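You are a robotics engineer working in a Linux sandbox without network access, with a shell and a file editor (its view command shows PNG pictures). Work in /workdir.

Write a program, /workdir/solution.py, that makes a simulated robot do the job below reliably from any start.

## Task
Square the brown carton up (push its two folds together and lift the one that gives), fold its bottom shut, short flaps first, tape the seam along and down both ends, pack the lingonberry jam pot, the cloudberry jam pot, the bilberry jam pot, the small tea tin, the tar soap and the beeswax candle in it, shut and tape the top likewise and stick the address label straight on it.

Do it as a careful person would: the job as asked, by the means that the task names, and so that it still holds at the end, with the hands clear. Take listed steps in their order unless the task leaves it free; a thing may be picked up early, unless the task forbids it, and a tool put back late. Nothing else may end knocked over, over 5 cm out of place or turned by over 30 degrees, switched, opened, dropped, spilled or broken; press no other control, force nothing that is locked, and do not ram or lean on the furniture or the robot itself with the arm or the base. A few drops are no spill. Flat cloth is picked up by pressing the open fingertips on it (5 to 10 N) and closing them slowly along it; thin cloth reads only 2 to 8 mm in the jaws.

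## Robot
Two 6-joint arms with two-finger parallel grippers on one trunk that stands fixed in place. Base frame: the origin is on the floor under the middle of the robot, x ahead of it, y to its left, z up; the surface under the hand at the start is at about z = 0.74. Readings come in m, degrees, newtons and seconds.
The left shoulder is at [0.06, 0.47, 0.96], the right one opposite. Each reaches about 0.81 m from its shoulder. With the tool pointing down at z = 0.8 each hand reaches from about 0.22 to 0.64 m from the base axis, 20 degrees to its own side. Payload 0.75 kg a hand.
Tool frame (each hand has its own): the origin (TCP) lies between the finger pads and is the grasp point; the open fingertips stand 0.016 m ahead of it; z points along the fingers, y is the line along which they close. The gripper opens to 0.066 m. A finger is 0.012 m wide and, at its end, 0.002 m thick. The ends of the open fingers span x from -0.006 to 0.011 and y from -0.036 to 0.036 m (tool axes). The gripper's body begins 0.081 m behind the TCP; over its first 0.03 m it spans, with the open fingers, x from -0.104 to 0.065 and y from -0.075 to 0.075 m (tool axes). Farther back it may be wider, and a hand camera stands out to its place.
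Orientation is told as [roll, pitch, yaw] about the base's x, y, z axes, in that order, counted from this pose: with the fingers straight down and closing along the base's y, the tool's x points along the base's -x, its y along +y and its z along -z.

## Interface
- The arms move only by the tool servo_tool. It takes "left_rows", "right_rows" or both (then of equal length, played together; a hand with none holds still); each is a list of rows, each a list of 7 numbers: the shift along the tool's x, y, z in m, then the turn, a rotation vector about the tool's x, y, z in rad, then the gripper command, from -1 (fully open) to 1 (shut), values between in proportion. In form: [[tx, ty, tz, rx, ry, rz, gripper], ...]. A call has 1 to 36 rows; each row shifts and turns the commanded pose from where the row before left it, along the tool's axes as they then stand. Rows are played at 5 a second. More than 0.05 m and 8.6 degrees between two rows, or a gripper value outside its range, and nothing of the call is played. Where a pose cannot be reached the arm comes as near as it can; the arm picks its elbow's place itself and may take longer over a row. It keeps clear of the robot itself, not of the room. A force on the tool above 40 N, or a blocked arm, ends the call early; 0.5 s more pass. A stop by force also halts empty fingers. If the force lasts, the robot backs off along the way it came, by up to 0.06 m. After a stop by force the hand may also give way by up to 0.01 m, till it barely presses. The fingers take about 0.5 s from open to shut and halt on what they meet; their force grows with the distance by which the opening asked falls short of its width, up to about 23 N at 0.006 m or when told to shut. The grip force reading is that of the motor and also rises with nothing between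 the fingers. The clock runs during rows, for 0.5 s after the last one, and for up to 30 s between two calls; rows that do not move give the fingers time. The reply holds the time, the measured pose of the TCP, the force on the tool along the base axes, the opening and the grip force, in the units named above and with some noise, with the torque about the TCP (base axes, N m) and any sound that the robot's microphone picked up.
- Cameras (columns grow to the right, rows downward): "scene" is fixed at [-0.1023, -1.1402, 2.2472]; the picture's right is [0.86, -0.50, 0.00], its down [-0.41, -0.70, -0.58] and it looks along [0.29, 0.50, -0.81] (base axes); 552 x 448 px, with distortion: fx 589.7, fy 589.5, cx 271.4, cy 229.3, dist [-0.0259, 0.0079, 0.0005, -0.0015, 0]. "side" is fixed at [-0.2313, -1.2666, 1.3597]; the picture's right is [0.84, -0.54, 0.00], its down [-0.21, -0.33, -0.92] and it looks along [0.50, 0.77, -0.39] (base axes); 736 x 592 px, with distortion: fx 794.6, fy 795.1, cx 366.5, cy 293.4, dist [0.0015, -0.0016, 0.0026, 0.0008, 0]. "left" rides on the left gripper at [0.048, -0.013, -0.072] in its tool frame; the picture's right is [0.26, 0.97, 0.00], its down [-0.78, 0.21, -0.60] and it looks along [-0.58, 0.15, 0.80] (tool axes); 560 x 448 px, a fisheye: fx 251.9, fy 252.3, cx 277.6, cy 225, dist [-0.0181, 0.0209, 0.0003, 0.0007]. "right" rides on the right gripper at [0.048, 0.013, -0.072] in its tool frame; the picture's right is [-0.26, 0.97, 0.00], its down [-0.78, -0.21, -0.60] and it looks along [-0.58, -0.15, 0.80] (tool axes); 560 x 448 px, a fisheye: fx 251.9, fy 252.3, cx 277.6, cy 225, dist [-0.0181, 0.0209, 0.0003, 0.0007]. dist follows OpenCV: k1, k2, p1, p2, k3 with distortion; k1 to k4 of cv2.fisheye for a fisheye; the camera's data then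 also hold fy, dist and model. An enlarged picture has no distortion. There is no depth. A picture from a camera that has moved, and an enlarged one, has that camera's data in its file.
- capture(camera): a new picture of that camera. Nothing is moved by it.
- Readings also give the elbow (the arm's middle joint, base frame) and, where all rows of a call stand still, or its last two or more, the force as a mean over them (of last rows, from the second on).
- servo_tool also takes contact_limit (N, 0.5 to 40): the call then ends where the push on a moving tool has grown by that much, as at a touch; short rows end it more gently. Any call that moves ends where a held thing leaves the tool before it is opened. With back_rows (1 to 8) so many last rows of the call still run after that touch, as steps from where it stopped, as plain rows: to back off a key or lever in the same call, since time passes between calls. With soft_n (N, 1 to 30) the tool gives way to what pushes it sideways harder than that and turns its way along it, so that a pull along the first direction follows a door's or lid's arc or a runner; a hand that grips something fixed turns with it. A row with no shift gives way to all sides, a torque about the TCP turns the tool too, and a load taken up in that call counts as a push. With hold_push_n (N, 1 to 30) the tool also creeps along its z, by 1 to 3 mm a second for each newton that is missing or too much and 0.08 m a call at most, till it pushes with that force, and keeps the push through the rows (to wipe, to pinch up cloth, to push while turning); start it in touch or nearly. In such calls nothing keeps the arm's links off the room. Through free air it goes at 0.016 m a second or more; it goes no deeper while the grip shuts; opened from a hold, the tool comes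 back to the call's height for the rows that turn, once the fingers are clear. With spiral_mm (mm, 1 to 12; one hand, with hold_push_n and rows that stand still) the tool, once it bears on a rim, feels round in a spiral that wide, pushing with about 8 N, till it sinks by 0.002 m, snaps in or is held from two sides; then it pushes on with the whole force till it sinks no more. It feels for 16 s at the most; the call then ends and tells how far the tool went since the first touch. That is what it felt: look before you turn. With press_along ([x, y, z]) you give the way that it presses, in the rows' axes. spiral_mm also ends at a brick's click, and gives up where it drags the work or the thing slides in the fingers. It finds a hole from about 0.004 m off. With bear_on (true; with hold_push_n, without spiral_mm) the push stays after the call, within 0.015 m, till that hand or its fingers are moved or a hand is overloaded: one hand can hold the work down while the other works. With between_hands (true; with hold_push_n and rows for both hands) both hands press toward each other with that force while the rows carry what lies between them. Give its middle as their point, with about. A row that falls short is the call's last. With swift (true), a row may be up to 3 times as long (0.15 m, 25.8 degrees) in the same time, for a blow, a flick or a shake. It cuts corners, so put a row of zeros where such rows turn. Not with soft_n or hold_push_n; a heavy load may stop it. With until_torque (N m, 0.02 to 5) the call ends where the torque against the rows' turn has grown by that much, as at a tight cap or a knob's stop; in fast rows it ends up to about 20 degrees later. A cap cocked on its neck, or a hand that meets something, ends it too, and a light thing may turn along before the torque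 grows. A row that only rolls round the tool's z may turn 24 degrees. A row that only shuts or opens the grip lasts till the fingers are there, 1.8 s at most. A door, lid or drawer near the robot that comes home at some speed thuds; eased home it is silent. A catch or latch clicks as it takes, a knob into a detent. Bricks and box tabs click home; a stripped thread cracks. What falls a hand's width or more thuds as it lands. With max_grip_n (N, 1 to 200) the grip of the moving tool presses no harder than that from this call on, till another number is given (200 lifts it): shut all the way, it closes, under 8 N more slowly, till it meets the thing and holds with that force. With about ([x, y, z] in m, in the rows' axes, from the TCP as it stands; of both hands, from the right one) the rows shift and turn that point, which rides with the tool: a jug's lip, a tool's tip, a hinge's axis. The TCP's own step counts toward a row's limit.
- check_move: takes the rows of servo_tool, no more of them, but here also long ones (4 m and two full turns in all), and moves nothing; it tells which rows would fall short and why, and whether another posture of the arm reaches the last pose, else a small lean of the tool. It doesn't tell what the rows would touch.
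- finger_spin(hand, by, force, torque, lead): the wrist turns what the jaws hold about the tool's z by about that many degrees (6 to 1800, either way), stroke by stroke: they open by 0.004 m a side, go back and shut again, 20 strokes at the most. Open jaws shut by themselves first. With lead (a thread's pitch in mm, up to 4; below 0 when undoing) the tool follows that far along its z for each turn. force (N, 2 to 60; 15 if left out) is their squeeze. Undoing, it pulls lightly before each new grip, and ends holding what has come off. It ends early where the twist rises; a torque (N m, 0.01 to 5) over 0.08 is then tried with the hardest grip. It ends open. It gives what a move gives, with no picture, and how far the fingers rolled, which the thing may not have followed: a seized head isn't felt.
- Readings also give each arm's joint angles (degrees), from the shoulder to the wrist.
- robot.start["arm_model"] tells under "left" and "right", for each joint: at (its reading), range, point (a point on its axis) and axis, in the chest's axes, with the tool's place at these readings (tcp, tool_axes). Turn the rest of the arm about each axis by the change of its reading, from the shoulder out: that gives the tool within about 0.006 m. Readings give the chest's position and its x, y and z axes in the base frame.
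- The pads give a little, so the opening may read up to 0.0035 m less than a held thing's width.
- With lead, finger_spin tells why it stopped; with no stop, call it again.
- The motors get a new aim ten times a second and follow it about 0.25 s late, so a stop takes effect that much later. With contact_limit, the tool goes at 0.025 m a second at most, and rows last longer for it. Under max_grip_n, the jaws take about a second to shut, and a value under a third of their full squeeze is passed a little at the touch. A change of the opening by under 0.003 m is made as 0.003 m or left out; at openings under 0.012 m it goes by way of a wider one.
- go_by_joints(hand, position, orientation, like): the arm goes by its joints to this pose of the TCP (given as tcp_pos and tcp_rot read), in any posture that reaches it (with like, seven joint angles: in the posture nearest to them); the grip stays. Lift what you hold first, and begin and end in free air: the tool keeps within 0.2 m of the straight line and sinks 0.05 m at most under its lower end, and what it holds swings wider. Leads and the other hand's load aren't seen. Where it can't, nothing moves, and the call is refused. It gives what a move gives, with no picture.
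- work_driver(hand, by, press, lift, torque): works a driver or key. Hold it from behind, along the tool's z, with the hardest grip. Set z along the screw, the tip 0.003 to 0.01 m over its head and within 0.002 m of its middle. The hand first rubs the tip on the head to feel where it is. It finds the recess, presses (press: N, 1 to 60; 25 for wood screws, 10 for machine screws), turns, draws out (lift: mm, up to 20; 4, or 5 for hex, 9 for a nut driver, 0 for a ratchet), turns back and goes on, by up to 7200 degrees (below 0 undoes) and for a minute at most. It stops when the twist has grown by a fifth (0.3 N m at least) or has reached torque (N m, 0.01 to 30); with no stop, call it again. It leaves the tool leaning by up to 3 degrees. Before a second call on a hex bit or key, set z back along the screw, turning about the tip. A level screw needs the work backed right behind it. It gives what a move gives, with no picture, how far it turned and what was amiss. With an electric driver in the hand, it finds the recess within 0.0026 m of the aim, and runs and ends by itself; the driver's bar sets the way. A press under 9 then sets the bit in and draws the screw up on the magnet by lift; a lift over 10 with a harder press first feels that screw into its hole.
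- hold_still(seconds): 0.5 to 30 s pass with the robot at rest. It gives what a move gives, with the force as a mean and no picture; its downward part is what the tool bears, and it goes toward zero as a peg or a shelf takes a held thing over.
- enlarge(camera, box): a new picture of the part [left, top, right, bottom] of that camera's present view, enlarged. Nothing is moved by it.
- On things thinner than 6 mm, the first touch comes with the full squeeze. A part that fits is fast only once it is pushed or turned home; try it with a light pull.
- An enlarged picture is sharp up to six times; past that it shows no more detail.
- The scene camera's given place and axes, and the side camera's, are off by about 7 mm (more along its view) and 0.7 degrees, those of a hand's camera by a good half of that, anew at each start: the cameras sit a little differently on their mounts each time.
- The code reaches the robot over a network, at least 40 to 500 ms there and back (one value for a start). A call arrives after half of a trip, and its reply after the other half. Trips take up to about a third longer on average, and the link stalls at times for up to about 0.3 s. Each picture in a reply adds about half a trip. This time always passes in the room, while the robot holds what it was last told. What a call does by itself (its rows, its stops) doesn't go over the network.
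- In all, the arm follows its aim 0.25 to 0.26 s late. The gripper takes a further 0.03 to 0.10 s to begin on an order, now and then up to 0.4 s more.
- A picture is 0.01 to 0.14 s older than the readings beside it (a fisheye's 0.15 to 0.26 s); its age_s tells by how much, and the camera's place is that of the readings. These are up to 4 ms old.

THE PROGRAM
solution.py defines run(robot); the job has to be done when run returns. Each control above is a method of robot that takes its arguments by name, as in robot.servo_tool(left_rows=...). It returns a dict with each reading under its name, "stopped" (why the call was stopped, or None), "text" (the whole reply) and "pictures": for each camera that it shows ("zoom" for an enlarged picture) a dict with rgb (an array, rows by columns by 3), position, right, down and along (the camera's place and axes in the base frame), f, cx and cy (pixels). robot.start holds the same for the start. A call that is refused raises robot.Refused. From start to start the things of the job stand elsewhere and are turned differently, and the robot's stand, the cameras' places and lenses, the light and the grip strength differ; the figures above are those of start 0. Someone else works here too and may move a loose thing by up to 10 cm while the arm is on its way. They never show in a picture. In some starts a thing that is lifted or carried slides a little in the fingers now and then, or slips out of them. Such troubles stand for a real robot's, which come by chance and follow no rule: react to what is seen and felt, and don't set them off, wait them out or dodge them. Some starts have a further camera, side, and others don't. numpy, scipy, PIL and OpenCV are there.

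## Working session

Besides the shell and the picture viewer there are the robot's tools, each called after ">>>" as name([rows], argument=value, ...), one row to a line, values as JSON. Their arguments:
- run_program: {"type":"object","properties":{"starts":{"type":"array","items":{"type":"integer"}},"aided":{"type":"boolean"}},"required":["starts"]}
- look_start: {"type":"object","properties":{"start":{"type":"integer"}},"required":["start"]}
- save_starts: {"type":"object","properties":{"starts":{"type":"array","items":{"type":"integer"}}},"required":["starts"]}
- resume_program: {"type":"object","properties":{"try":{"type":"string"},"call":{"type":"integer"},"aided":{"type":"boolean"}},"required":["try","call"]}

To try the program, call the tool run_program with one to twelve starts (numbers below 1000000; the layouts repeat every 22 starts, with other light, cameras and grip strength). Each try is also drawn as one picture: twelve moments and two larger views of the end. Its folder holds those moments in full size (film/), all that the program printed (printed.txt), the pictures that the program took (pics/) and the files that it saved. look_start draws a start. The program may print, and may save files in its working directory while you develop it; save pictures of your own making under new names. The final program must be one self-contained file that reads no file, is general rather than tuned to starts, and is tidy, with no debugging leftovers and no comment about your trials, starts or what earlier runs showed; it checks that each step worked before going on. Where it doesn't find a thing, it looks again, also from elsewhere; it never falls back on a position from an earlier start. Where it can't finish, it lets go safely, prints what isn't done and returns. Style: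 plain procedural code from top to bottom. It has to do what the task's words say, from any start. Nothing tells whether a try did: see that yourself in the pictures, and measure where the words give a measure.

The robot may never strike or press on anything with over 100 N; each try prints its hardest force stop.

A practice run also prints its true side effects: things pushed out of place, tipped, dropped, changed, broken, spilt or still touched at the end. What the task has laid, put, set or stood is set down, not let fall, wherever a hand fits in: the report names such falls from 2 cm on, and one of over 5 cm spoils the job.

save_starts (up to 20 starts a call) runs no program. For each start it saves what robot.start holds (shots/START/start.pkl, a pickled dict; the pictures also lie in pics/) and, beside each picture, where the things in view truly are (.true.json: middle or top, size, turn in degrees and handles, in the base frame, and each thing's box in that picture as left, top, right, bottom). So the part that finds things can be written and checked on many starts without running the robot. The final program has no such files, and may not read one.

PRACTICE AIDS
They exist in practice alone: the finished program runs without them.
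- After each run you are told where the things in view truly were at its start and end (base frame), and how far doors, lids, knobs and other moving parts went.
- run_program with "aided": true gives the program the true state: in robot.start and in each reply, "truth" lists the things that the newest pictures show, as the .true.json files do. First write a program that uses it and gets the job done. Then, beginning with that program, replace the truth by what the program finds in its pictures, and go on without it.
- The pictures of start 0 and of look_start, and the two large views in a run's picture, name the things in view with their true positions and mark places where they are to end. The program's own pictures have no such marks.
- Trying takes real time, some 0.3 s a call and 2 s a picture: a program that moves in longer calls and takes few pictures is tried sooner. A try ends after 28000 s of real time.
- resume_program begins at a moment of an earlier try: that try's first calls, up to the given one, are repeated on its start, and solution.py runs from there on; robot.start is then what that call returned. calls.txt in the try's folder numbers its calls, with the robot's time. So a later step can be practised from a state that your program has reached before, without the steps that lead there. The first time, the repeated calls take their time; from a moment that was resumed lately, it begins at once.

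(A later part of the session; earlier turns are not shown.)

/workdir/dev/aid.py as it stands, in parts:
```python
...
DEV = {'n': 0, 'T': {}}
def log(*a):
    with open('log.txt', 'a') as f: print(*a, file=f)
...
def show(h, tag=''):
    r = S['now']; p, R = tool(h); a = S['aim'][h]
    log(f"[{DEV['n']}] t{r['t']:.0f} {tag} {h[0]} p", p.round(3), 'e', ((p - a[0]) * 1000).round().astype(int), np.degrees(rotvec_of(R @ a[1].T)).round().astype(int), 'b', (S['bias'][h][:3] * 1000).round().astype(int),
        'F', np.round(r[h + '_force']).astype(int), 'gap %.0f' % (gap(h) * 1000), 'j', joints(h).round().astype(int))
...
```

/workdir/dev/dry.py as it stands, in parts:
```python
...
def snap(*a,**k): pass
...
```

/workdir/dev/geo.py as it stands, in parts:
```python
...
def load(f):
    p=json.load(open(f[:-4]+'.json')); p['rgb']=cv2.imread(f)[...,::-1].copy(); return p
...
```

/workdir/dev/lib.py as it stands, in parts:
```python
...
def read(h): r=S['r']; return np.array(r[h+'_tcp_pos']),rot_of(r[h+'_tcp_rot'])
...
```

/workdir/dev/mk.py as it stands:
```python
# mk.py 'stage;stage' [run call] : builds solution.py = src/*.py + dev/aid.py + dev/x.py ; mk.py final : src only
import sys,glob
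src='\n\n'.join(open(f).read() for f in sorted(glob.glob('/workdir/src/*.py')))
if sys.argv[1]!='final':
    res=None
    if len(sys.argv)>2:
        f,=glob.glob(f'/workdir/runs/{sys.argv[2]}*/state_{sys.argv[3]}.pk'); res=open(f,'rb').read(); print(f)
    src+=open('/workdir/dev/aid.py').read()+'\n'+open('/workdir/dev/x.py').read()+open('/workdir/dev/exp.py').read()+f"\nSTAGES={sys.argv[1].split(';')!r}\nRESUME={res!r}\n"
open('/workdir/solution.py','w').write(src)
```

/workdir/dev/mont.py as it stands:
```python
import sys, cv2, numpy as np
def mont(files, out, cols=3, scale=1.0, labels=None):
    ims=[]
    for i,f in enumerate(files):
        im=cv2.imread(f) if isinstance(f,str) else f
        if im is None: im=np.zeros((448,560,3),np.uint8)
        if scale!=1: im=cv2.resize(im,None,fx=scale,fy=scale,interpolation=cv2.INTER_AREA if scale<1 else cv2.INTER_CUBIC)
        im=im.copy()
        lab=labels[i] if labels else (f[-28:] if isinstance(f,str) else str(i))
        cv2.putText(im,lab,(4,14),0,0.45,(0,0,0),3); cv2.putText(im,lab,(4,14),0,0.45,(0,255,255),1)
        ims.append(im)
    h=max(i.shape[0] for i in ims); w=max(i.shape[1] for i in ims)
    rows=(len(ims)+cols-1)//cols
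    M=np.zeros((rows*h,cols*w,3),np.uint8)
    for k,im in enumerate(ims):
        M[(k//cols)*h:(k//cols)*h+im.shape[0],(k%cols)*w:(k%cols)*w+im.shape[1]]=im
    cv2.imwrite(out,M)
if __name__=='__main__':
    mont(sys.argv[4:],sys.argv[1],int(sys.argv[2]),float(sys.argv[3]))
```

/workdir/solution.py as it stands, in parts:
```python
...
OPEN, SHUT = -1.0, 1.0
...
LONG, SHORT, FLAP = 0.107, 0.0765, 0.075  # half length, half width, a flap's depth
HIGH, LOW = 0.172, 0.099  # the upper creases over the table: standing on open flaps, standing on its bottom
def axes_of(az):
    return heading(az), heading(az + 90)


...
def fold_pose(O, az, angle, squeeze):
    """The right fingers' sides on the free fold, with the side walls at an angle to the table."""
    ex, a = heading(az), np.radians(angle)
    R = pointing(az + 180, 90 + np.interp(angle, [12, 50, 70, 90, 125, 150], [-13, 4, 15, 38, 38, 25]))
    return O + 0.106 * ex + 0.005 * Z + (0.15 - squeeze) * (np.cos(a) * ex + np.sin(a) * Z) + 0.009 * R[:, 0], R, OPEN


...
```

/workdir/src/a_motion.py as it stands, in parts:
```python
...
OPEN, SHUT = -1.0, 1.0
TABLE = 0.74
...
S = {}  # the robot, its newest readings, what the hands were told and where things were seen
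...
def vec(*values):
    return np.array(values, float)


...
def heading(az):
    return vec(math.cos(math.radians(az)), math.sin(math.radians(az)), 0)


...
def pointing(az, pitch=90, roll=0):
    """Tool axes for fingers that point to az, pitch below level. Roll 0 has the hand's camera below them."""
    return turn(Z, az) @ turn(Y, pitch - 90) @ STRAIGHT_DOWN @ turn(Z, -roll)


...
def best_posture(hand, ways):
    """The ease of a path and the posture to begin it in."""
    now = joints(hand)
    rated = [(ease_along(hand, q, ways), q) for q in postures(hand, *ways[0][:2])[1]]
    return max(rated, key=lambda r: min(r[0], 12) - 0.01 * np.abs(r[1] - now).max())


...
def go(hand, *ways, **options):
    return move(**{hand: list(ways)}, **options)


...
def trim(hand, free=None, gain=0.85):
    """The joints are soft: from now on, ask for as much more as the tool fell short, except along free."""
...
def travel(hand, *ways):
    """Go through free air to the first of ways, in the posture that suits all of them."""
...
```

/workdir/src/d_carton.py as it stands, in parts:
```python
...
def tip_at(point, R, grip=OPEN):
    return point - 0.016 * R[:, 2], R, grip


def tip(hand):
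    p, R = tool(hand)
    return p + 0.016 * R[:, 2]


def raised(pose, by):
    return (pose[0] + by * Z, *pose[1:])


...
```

```bash
cd /workdir && sed -i 's#runs/{sys.argv\[2\]}\*/state#runs/{sys.argv[2] if "_" in sys.argv[2] else sys.argv[2]+"*"}/state#' dev/mk.py && sed -i 's/"_" in/chr(95) in/; s/+"\*"}/+chr(42)}/' dev/mk.py; cat dev/last.sh; d=$(ls -d runs/* | tail -1); cut -c1-170 $d/log.txt; python3 dev/mont.py v/a.png 3 0.6 $d/p*side.png
```

```text
#!/bin/bash
# montage of my pictures of the newest run: last.sh cols scale [pattern]
d=$(ls -d /workdir/runs/* | tail -1); python3 /workdir/dev/mont.py /workdir/v/a.png $1 $2 $(ls $d/p[0-9]*${3}*.png); echo $d
====  pop_try() 118 t165 20:20:08
[119] t168 T set_stop:561 l p [ 0.414 -0.096  0.84 ] e [ -5   5 -13] [1 1 0] b [0 0 0] F [-11  14   2] gap 66 j [-53  56  48 -23  50  42]
[120] t169 set_stop:562 l p [ 0.416 -0.098  0.776] e [-3  2 -7] [1 0 0] b [0 0 0] F [-1  0  3] gap 66 j [-53  62  49 -26  42  47]
[121] t171 set_stop:564 l p [ 0.418 -0.101  0.758] e [-1  0  4] [0 0 0] b [ 3 -2  6] F [-5  7 10] gap 66 j [-53  64  48 -28  40  49]
[122] t173 T pop_try:1085 r p [ 0.461 -0.51   0.854] e [-1  0 -1] [0 1 0] b [0 0 0] F [ 3 -1  4] gap 66 j [ -12   22  102   14   62 -115]
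[123] t175 pop_try:1086 r p [ 0.461 -0.509  0.779] e [-1  1 -1] [0 1 0] b [0 0 0] F [2 0 4] gap 66 j [ -12   31  104   16   50 -119]
[124] t176 pop_try:1087 r p [ 0.462 -0.51   0.76 ] e [0 0 9] [ 0  0 -1] b [ 1 -1  1] F [-7  1 24] gap 66 j [ -12   33  105   17   47 -120]
[125] t179 pop_try:1091 r p [ 0.455 -0.478  0.76 ] e [  0 -26  -5] [ 0  0 -1] b [ 1 -1  1] F [  9 -11   2] gap 66 j [  -7   32  108   18   44 -116]
[126] t181 pop_try:1092 r p [ 0.451 -0.471  0.818] e [ -2 -37 -11] [-1  0 -1] b [ 1 -1  1] F [  0 -15  -3] gap 66 j [  -6   23  108   15   52 -111]
[127] t184 pop_try:1095 r p [ 0.451 -0.471  0.819] e [ -2 -37 -10] [-1  0  0] b [ 1 -1  1] F [  5 -17  -1] gap 66 j [  -6   23  108   15   52 -111]
[127] t184  l p [ 0.419 -0.101  0.758] e [0 0 4] [0 0 0] b [ 3 -2  6] F [-5  9 11] gap 66 j [-53  64  48 -28  40  49]
  @128 K=178 lb=0 lt=0 L=2 rb=-0 rt=-0 R=2 [0.434, -0.215, 0.759] -85.0 9
 dist 364.0
[129] t187 pop_try:1095 r p [ 0.453 -0.471  0.819] e [  0 -36 -10] [-2  0 -1] b [ 1 -1  1] F [  6 -20   2] gap 66 j [  -6   23  108   14   52 -110]
[129] t187  l p [ 0.42  -0.1    0.758] e [0 1 4] [0 0 0] b [ 3 -2  6] F [-6  9 12] gap 66 j [-52  64  48 -28  40  49]
  @130 K=178 lb=0 lt=0 L=2 rb=-0 rt=-0 R=2 [0.435, -0.215, 0.759] -85.0 9
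 dist 365.0
[131] t190 pop_try:1095 r p [ 0.455 -0.47   0.819] e [  2 -35 -10] [-2 -1 -1] b [ 1 -1  1] F [  7 -24   2] gap 66 j [  -6   23  108   14   51 -110]
[131] t190  l p [ 0.42  -0.099  0.758] e [1 2 4] [0 0 0] b [ 3 -2  6] F [-6 11 13] gap 66 j [-52  64  48 -28  40  49]
  @132 K=178 lb=0 lt=0 L=2 rb=-0 rt=-0 R=2 [0.436, -0.213, 0.759] -84.0 9
 dist 365.0
[133] !! ['stopped in row 4 (right hand): the arm was blocked (hand on something outside); the commanded pose is now the measured one']
[133] t192 pop_try:1095 r p [ 0.457 -0.468  0.819] e [0 0 0] [0 0 0] b [0 0 0] F [ 4  0 -1] gap 66 j [  -5   23  108   14   50 -110]
[133] t192  l p [ 0.423 -0.097  0.758] e [4 4 4] [0 0 0] b [ 3 -2  6] F [ 2 -2  0] gap 66 j [-52  64  48 -29  40  50]
  @134 K=178 lb=0 lt=0 L=2 rb=-0 rt=-0 R=2 [0.439, -0.213, 0.742] -84.0 0
 dist 365.4
[135] t195 pop_try:1095 r p [ 0.453 -0.407  0.807] e [ -4  61 -12] [ 0 -1  0] b [0 0 0] F [1 0 4] gap 66 j [   4   24  110   15   46 -103]
[135] t195  l p [ 0.423 -0.097  0.758] e [4 3 4] [0 0 0] b [ 3 -2  6] F [ 2 -2  0] gap 66 j [-52  64  48 -29  40  50]
  @136 bb=0 bt=0 K=178 L=2 rb=-0 rt=-0 R=2 [0.439, -0.213, 0.742] -84.0 0
 dist 303.1
==== end 136 t195 20:20:57
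```

```bash
cd /workdir && python3 dev/mont.py v/a.png 2 1.0 runs/072_start1/p128*.png runs/072_start1/p132*.png; ls runs/009_start11/ runs/009_start11/pics | tr '\n' ' '
```

```text
runs/009_start11/: calls.txt film film.png p040_side.json p040_side.png p042_side.json p042_side.png p044_side.json p044_side.png p046_side.json p046_side.png p048_side.json p048_side.png p050_side.json p050_side.png pics printed.txt solution.py state.pk  runs/009_start11/pics: 050_zoom.json 050_zoom.png 052_zoom.json 052_zoom.png 054_zoom.json 054_zoom.png 056_zoom.json 056_zoom.png 059_zoom.json 059_zoom.png 061_zoom.json 061_zoom.png 063_zoom.json 063_zoom.png 
```

View /workdir/v/a.png

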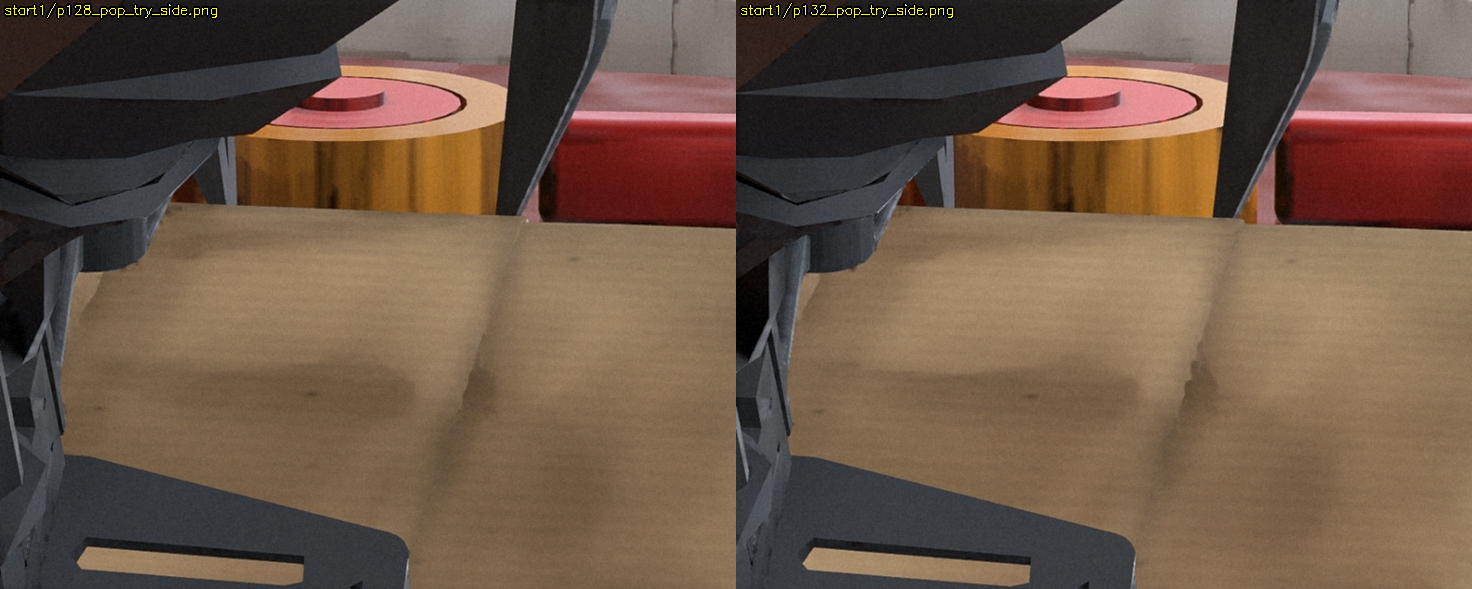

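```bash
cd /workdir
cat > dev/exp.py <<'E'
def land(hand,pose,press=0.004):
    go(hand, raised(pose, 0.02)); trim(hand)
    go(hand, raised(pose, -press), speed=0.05)
def pop_try(rp=48,rise=12,lp=55,lroll=90,rgrip=0.5):
    O, az = S['carton']
    ex, R = heading(az), pointing(az + 180, rp)
    RL=pointing(az,lp,lroll)
    stop=tip_at(O-0.122*ex,RL,SHUT)
    travel('left',raised(stop,0.1),stop); land('left',stop,0.003)
    start = tip_at(O + 0.275 * ex, R, rgrip)
    travel('right', raised(start, 0.1), start); land('right',start,-0.002)
    stop = tip('left') * vec(1, 1, 0)
    stop[2] = tip('right')[2]; log('tip z',tip('left')[2],tip('right')[2])
    def toward(length, rise):
        return tip_at(stop + length * (np.cos(np.radians(rise)) * ex + np.sin(np.radians(rise)) * Z), R, rgrip)
    go('right', raised(toward(0.399, 0), -0.003), raised(toward(0.335, 0), -0.003), speed=0.05)
    snap(O+0.25*ex+0.02*Z,0.15); log('dist %.1f'%(1000*np.linalg.norm(tip('right') - tip('left'))),'z',tip('right')[2])
    go('right', toward(0.335, rise/2), toward(0.335, rise), speed=0.05)
    for L in (0.335,0.325,0.315,0.305):
        go('right',toward(L,rise),speed=0.04,rest=3); show('left')
        snap(O+0.1*ex+0.04*Z,0.35); log('dist %.1f'%(1000*np.linalg.norm(tip('right') - tip('left'))))
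        if DEV['T']['right wall']['now']>10: break
E
python3 dev/mk.py 'survey;pop_try()' && cat > dev/dryx.py <<'E'
_pt=pop_try
def pop_try():
    S['carton']=(vec(.438,-.217,TABLE),-85.); DEV['T']['right wall']={'now':2}
    for r in (90,-90): print(r,best_posture('left',[tip_at(S['carton'][0]-0.122*heading(-85),pointing(-85,55,r))]))
    _pt()
E
V=1 python3 dev/dry.py 1 | grep -i "LOW\|^-\?90\|Trace\|Error"; rm dev/dryx.py; python3 dev/mk.py 'pop_try()' 071_start1 118
```

```text
90 (np.float64(4.516783791930948), array([-51.11869324,  63.48321621,  50.94957819, -30.22532649,
-90 (np.float64(4.516783791930948), array([-51.11869324,  63.48321621,  50.94957819, 149.77467351,
/workdir/runs/071_start1/state_118.pk
```

>>> resume_program(try="071_start1", call=118, aided=true)

```text
start 1: the program ran to its end; ended at 189 s after 17 calls; force stops 1, the hardest at 40 N; side effects: parcel is still touched; parcel right is still touched; parcel back is still touched; picture: runs/073_start1/film.png
truly, at the start (base frame, m): brown carton middle [0.45, -0.275, 0.742], turned -90.0 degrees; lingonberry jam pot middle [0.496, -0.118, 0.771], turned -61.0 degrees; brown carton inside top [0.408, -0.275, 0.818], turned -90.0 degrees; cloudberry jam pot middle [0.36, 0.163, 0.771], turned -85.0 degrees; bilberry jam pot middle [0.488, 0.052, 0.771], turned -6.0 degrees; small tea tin middle [0.408, -0.104, 0.774], turned 112.0 degrees; tar soap middle [0.363, 0.079, 0.753], turned 65.0 degrees; beeswax candle middle [0.442, -0.015, 0.769], turned 81.0 degrees; address label middle [0.605, -0.02, 0.815], turned -90.0 degrees; brown carton front bottom flap middle [0.364, -0.275, 0.742], turned to 0.0 degrees (shut 90.0, open 0.0); brown carton left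 bottom flap middle [0.367, -0.245, 0.748], turned to 0.0 degrees (shut 90.0, open 0.0); brown carton back bottom flap middle [0.363, -0.425, 0.751], turned to 0.0 degrees (shut 90.0, open 0.0); brown carton left wall middle [0.45, -0.245, 0.748], turned to 2.0 degrees (shut 90.0, open 0.0); brown carton back wall middle [0.45, -0.425, 0.751], turned to 178.0 degrees (shut 90.0, open 0.0); brown carton right bottom flap middle [0.367, -0.455, 0.744], turned to -0.0 degrees (shut 90.0, open 0.0); brown carton right wall middle [0.45, -0.455, 0.744], turned to 2.0 degrees (shut 90.0, open 0.0)
truly, at the end (base frame, m): brown carton middle [0.448, -0.206, 0.742], turned -86.0 degrees; lingonberry jam pot middle [0.623, -0.552, 0.771], turned -91.0 degrees; brown carton inside top [0.406, -0.209, 0.818], turned -86.0 degrees; cloudberry jam pot middle [0.36, 0.163, 0.771], turned -85.0 degrees; bilberry jam pot middle [0.517, 0.073, 0.771], turned -15.0 degrees; small tea tin middle [0.637, -0.443, 0.774], turned 146.0 degrees; tar soap middle [0.274, -0.609, 0.753], turned 78.0 degrees; beeswax candle middle [0.627, -0.368, 0.769], turned 68.0 degrees; address label middle [0.605, -0.02, 0.815], turned -90.0 degrees; brown carton left wall middle [0.446, -0.167, 0.779], turned to 26.7 degrees (shut 90.0, open 0.0); brown carton right wall middle [0.459, -0.379, 0.776], turned to 26.7 degrees (shut 90.0, open 0.0); brown carton left bottom flap middle [0.363, -0.172, 0.779], turned to -0.0 degrees (shut 90.0, open 0.0); brown carton right bottom flap middle [0.377, -0.384, 0.776], turned to -0.0 degrees (shut 90.0, open 0.0); brown carton back wall middle [0.456, -0.34, 0.813], turned to 153.3 degrees (shut 90.0, open 0.0); brown carton left top flap middle [0.528,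 -0.162, 0.779], turned to 0.0 degrees (shut 90.0, open 0.0); brown carton right top flap middle [0.541, -0.373, 0.776], turned to -0.0 degrees (shut 90.0, open 0.0)
truly, parts that move: brown carton front bottom flap turns from 90 (shut) to 0 (open) degrees: 0 at the start, 0 to 0 on the way, 0 at the end; brown carton left bottom flap turns from 90 (shut) to 0 (open) degrees: 0 at the start, 0 to 0 on the way, -0 at the end; brown carton back bottom flap turns from 90 (shut) to 0 (open) degrees: 0 at the start, 0 to 0 on the way, 0 at the end; brown carton left wall turns from 90 (shut) to 0 (open) degrees: 2 at the start, 2 to 26.7 on the way, 26.7 at the end; brown carton back wall turns from 90 (shut) to 0 (open) degrees: 178 at the start, 153.3 to 178 on the way, 153.3 at the end; brown carton right bottom flap turns from 90 (shut) to 0 (open) degrees: -0 at the start, -0 to -0 on the way, -0 at the end; brown carton right wall turns from 90 (shut) to 0 (open) degrees: 2 at the start, 2 to 26.7 on the way, 26.7 at the end; brown carton back top flap turns from 90 (shut) to 0 (open) degrees: 0 at the start, 0 to 0 on the way, 0 at the end
```

```bash
cd /workdir && cat > dev/lg.sh <<'E'
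#!/bin/bash
# compact log of a run dir (default newest): lg.sh [dir] [from-pattern]
d=${1:-$(ls -d /workdir/runs/* | tail -1)}; [ -d "$d" ] || d=/workdir/runs/$1
sed -n "/${2:-====}/,\$p" $d/log.txt | sed -E 's/ +/ /g; s/\[ /[/g; s/ \]/]/g; s/([ [-])0\./\1./g; s/ j \[.*//; s/ b \[[^]]*\]//; s/; the commanded pose is now the measured one//' | cut -c1-220
E
chmod +x dev/lg.sh; dev/lg.sh
```

```text
==== pop_try() 118 t165 20:23:16
[119] t167 travel:207 l p [.359 .32 1.055] e [-1 0 -5] [1 1 0] F [1 0 1] gap 0
[120] t169 T pop_try:1087 l p [.414 -.096 .841] e [-5 5 -13] [1 1 -1] F [-11 14 2] gap 0
[121] t171 land:1080 l p [.416 -.098 .767] e [-3 2 -6] [1 0 0] F [1 -1 2] gap 0
[122] t172 land:1081 l p [.418 -.1 .752] e [-2 0 2] [0 0 0] F [-11 14 11] gap 0
[123] t173 travel:207 r p [.429 -.35 1.018] e [-1 0 -12] [-1 2 0] F [-2 -1 -5] gap 17
[124] t176 T pop_try:1089 r p [.461 -.515 .85] e [-1 1 -2] [0 1 0] F [2 -2 3] gap 17
[125] t177 land:1080 r p [.459 -.513 .769] e [-4 2 -3] [0 1 0] F [-3 2 4] gap 17
[126] !! ['stopped in row 3 (right hand): the force on the tool passed its limit at 40 N (the readings are from after the stop); the commanded pose is now the me']
[126] t179 land:1081 r p [.46 -.514 .769] e [0 0 0] [0 0 0] F [0 -2 5] gap 16
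tip z .7394418184474905 .757032596138459
[127] t181 pop_try:1094 r p [.461 -.479 .768] e [6 -25 2] [-1 -1 -3] F [7 -10 4] gap 17
 @128 K=178 lb=0 lt=0 L=2 rb=-0 rt=-0 R=2 [.447, -.208, .742] -86.0 0
dist 364.9 z .7560907354539745
[129] t184 pop_try:1096 r p [.457 -.467 .834] e [3 -20 -5] [-1 0 -3] F [8 -8 -5] gap 17
[130] t185 pop_try:1098 r p [.457 -.467 .834] e [2 -20 -5] [-1 0 -3] F [8 -10 -5] gap 17
[130] t185 l p [.433 -.092 .752] e [13 9 2] [0 0 1] F [3 1 2] gap 0
 @131 K=178 lb=0 lt=0 L=2 rb=-0 rt=-0 R=2 [.448, -.205, .76] -86.0 10
dist 365.6
[132] t187 pop_try:1098 r p [.457 -.467 .832] e [3 -30 -5] [-1 0 -3] F [10 -15 -2] gap 17
[132] t187 l p [.433 -.092 .752] e [14 9 2] [0 0 1] F [2 2 2] gap 0
 @133 K=178 lb=0 lt=0 L=2 rb=-0 rt=-0 R=2 [.448, -.205, .76] -86.0 10
dist 365.6
[134] t189 pop_try:1098 r p [.457 -.457 .832] e [4 -30 -3] [-1 0 -3] F [8 -13 -1] gap 17
[134] t189 l p [.434 -.091 .752] e [15 10 2] [0 0 1] F [2 3 3] gap 0
 @135 K=153 lb=-0 lt=0 L=27 rb=-0 rt=-0 R=27 [.448, -.206, .742] -86.0 0
dist 357.0
==== end 135 t189 20:23:39
```

```bash
cd /workdir
cat > dev/t8.py <<'E'
import sys,numpy as np,pickle
G={}; exec(open('solution.py').read(),G); globals().update(G)
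S['now']=pickle.load(open('shots/1/start.pkl','rb'))
for x,y in ((0.43,-0.22),(0.43,-0.17),(0.43,-0.12),(0.46,-0.17),(0.40,-0.2)):
  print(x,y)
  for az in range(-125,-50,10):
    O=vec(x,y,TABLE); ex,ey=axes_of(az)
    a=max(best_posture('left',[raised(p,0.08),p,tip_at(O-0.11*ex,pointing(az,44))])[0] for r in (90,-90) for p in [tip_at(O-0.122*ex,pointing(az,55,r))])
    st=tip_at(O+0.277*ex,pointing(az+180,68))
    b=best_posture('right',[raised(st,0.1),st]+[fold_pose(O,az,t,0) for t in (20,50,90,110,138)])[0]
    c,box_az=vec(0.38,-0.12,TABLE),-2
    pinch = (O + 0.153 * Z + 0.002 * Z - 0.052 * ey, pointing(az + 90, 0, 90))
    before = (pinch[0] - 0.105 * ey + 0.012 * Z, pointing(az + 90, 8, 90), OPEN)
    put = (c - SHORT * heading(box_az + 90) + (HIGH + 0.003) * Z, pointing(box_az))
    carry = [raised(pinch, 0.11), (put[0] + vec(0.05, -0.05, 0.1), pointing(az + 90, 90, 90)), raised(put, 0.04)]
    d=best_posture('right',[raised(before, 0.08), before, pinch, *carry, put])
    print('   %d L%.0f R%.0f S%.0f'%(az,a,b,d[0]),end='')
  print()
E
python3 dev/t8.py; cat dev/e_stand.py
```

```text
0.43 -0.22
   -125 L-54 R2 S16   -115 L-33 R14 S24   -105 L-16 R24 S31   -95 L-4 R26 S24   -85 L5 R29 S11   -75 L10 R25 S-0   -65 L1 R16 S-10   -55 L4 R5 S-14
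0.43 -0.17
   -125 L-38 R0 S13   -115 L-16 R11 S21   -105 L-4 R16 S29   -95 L7 R19 S32   -85 L13 R22 S22   -75 L11 R25 S9   -65 L-0 R17 S-1   -55 L-0 R5 S-7
0.43 -0.12
   -125 L-23 R-6 S9   -115 L-9 R-4 S18   -105 L5 R-1 S24   -95 L13 R4 S28   -85 L18 R10 S32   -75 L13 R16 S20   -65 L4 R17 S9   -55 L-0 R4 S1
0.46 -0.17
   -125 L-49 R-0 S15   -115 L-28 R3 S23   -105 L-16 R7 S28   -95 L2 R12 S32   -85 L9 R17 S22   -75 L13 R20 S11   -65 L2 R11 S1   -55 L-3 R-11 S-4
0.4 -0.2
   -125 L-36 R-5 S12   -115 L-16 R7 S20   -105 L-3 R19 S27   -95 L7 R28 S28   -85 L12 R30 S15   -75 L7 R30 S3   -65 L-4 R22 S-8   -55 L3 R12 S-15
def run(robot):
    begin(robot)
    O,ex,ey=carton()
    K=O+0.155*Z+0.008*ex
    R=frame(ey,-Z)
    p=K-0.052*ey
    c=vec(0.40,-0.17,TABLE)
    Rd=frame(-Z,-X); q=c+vec(0.077,0,0.175)
    p0=S['right'][0]
    w=[(p0+0.06*Z,)]+swing_ways('right',p-0.12*ey+0.07*Z,R,start=(p0+0.06*Z,S['right'][1]))+[(p-0.11*ey,R)]
    print([x[0].round(2).tolist() for x in w])
    track('right',w+[(p,),(p+0.1*Z,),(q+0.08*Z,Rd),(q,)])
    move(right=w,v=0.12); fix('right',p-0.11*ey)
    e=S['right'][0]-(p-0.11*ey)
    go('right',p+e,v=0.08)
    go('right',g=1.,hold=5); ang()
    move(right=[(p+0.1*Z,),(q+0.08*Z,Rd)],v=0.08,w=25); ang()
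    go('right',q-0.004*Z,v=0.04); ang()
    go('right',g=-0.2,hold=4); go('right',q+0.12*Z); ang()
    print(S['T']['brown carton'],[ (k,t['pivot'],t['axis']) for k,t in S['T'].items() if 'pivot' in t])
```

```bash
cd /workdir && python3 dev/scan.py '((0.315,0.34,0.365,0.415),(-0.06,-0.09,-0.12,-0.15),(-2,))'
```

```text
0.315 -0.06 -2 turn_over:r=-0
0.315 -0.09 -2 turn_over:r=-1
0.315 -0.12 -2 turn_over:r=-2
0.315 -0.15 -2 turn_over:r=-3
0.34 -0.06 -2 turn_over:r=4
0.34 -0.09 -2 turn_over:r=3
0.34 -0.12 -2 turn_over:r=2
0.34 -0.15 -2 turn_over:r=2
0.365 -0.06 -2 
0.365 -0.09 -2 
0.365 -0.12 -2 turn_over:r=6
0.365 -0.15 -2 turn_over:l=4 turn_over:r=3
0.415 -0.06 -2 tape_seam:r=4
0.415 -0.09 -2 tape_seam:r=3 turn_over:l=6
0.415 -0.12 -2 tape_seam:r=-9 turn_over:l=3
0.415 -0.15 -2 look_at:l=1 fold_near_and:l=2 tape_seam:r=3 turn_over:l=-2 turn_over:r=4
```

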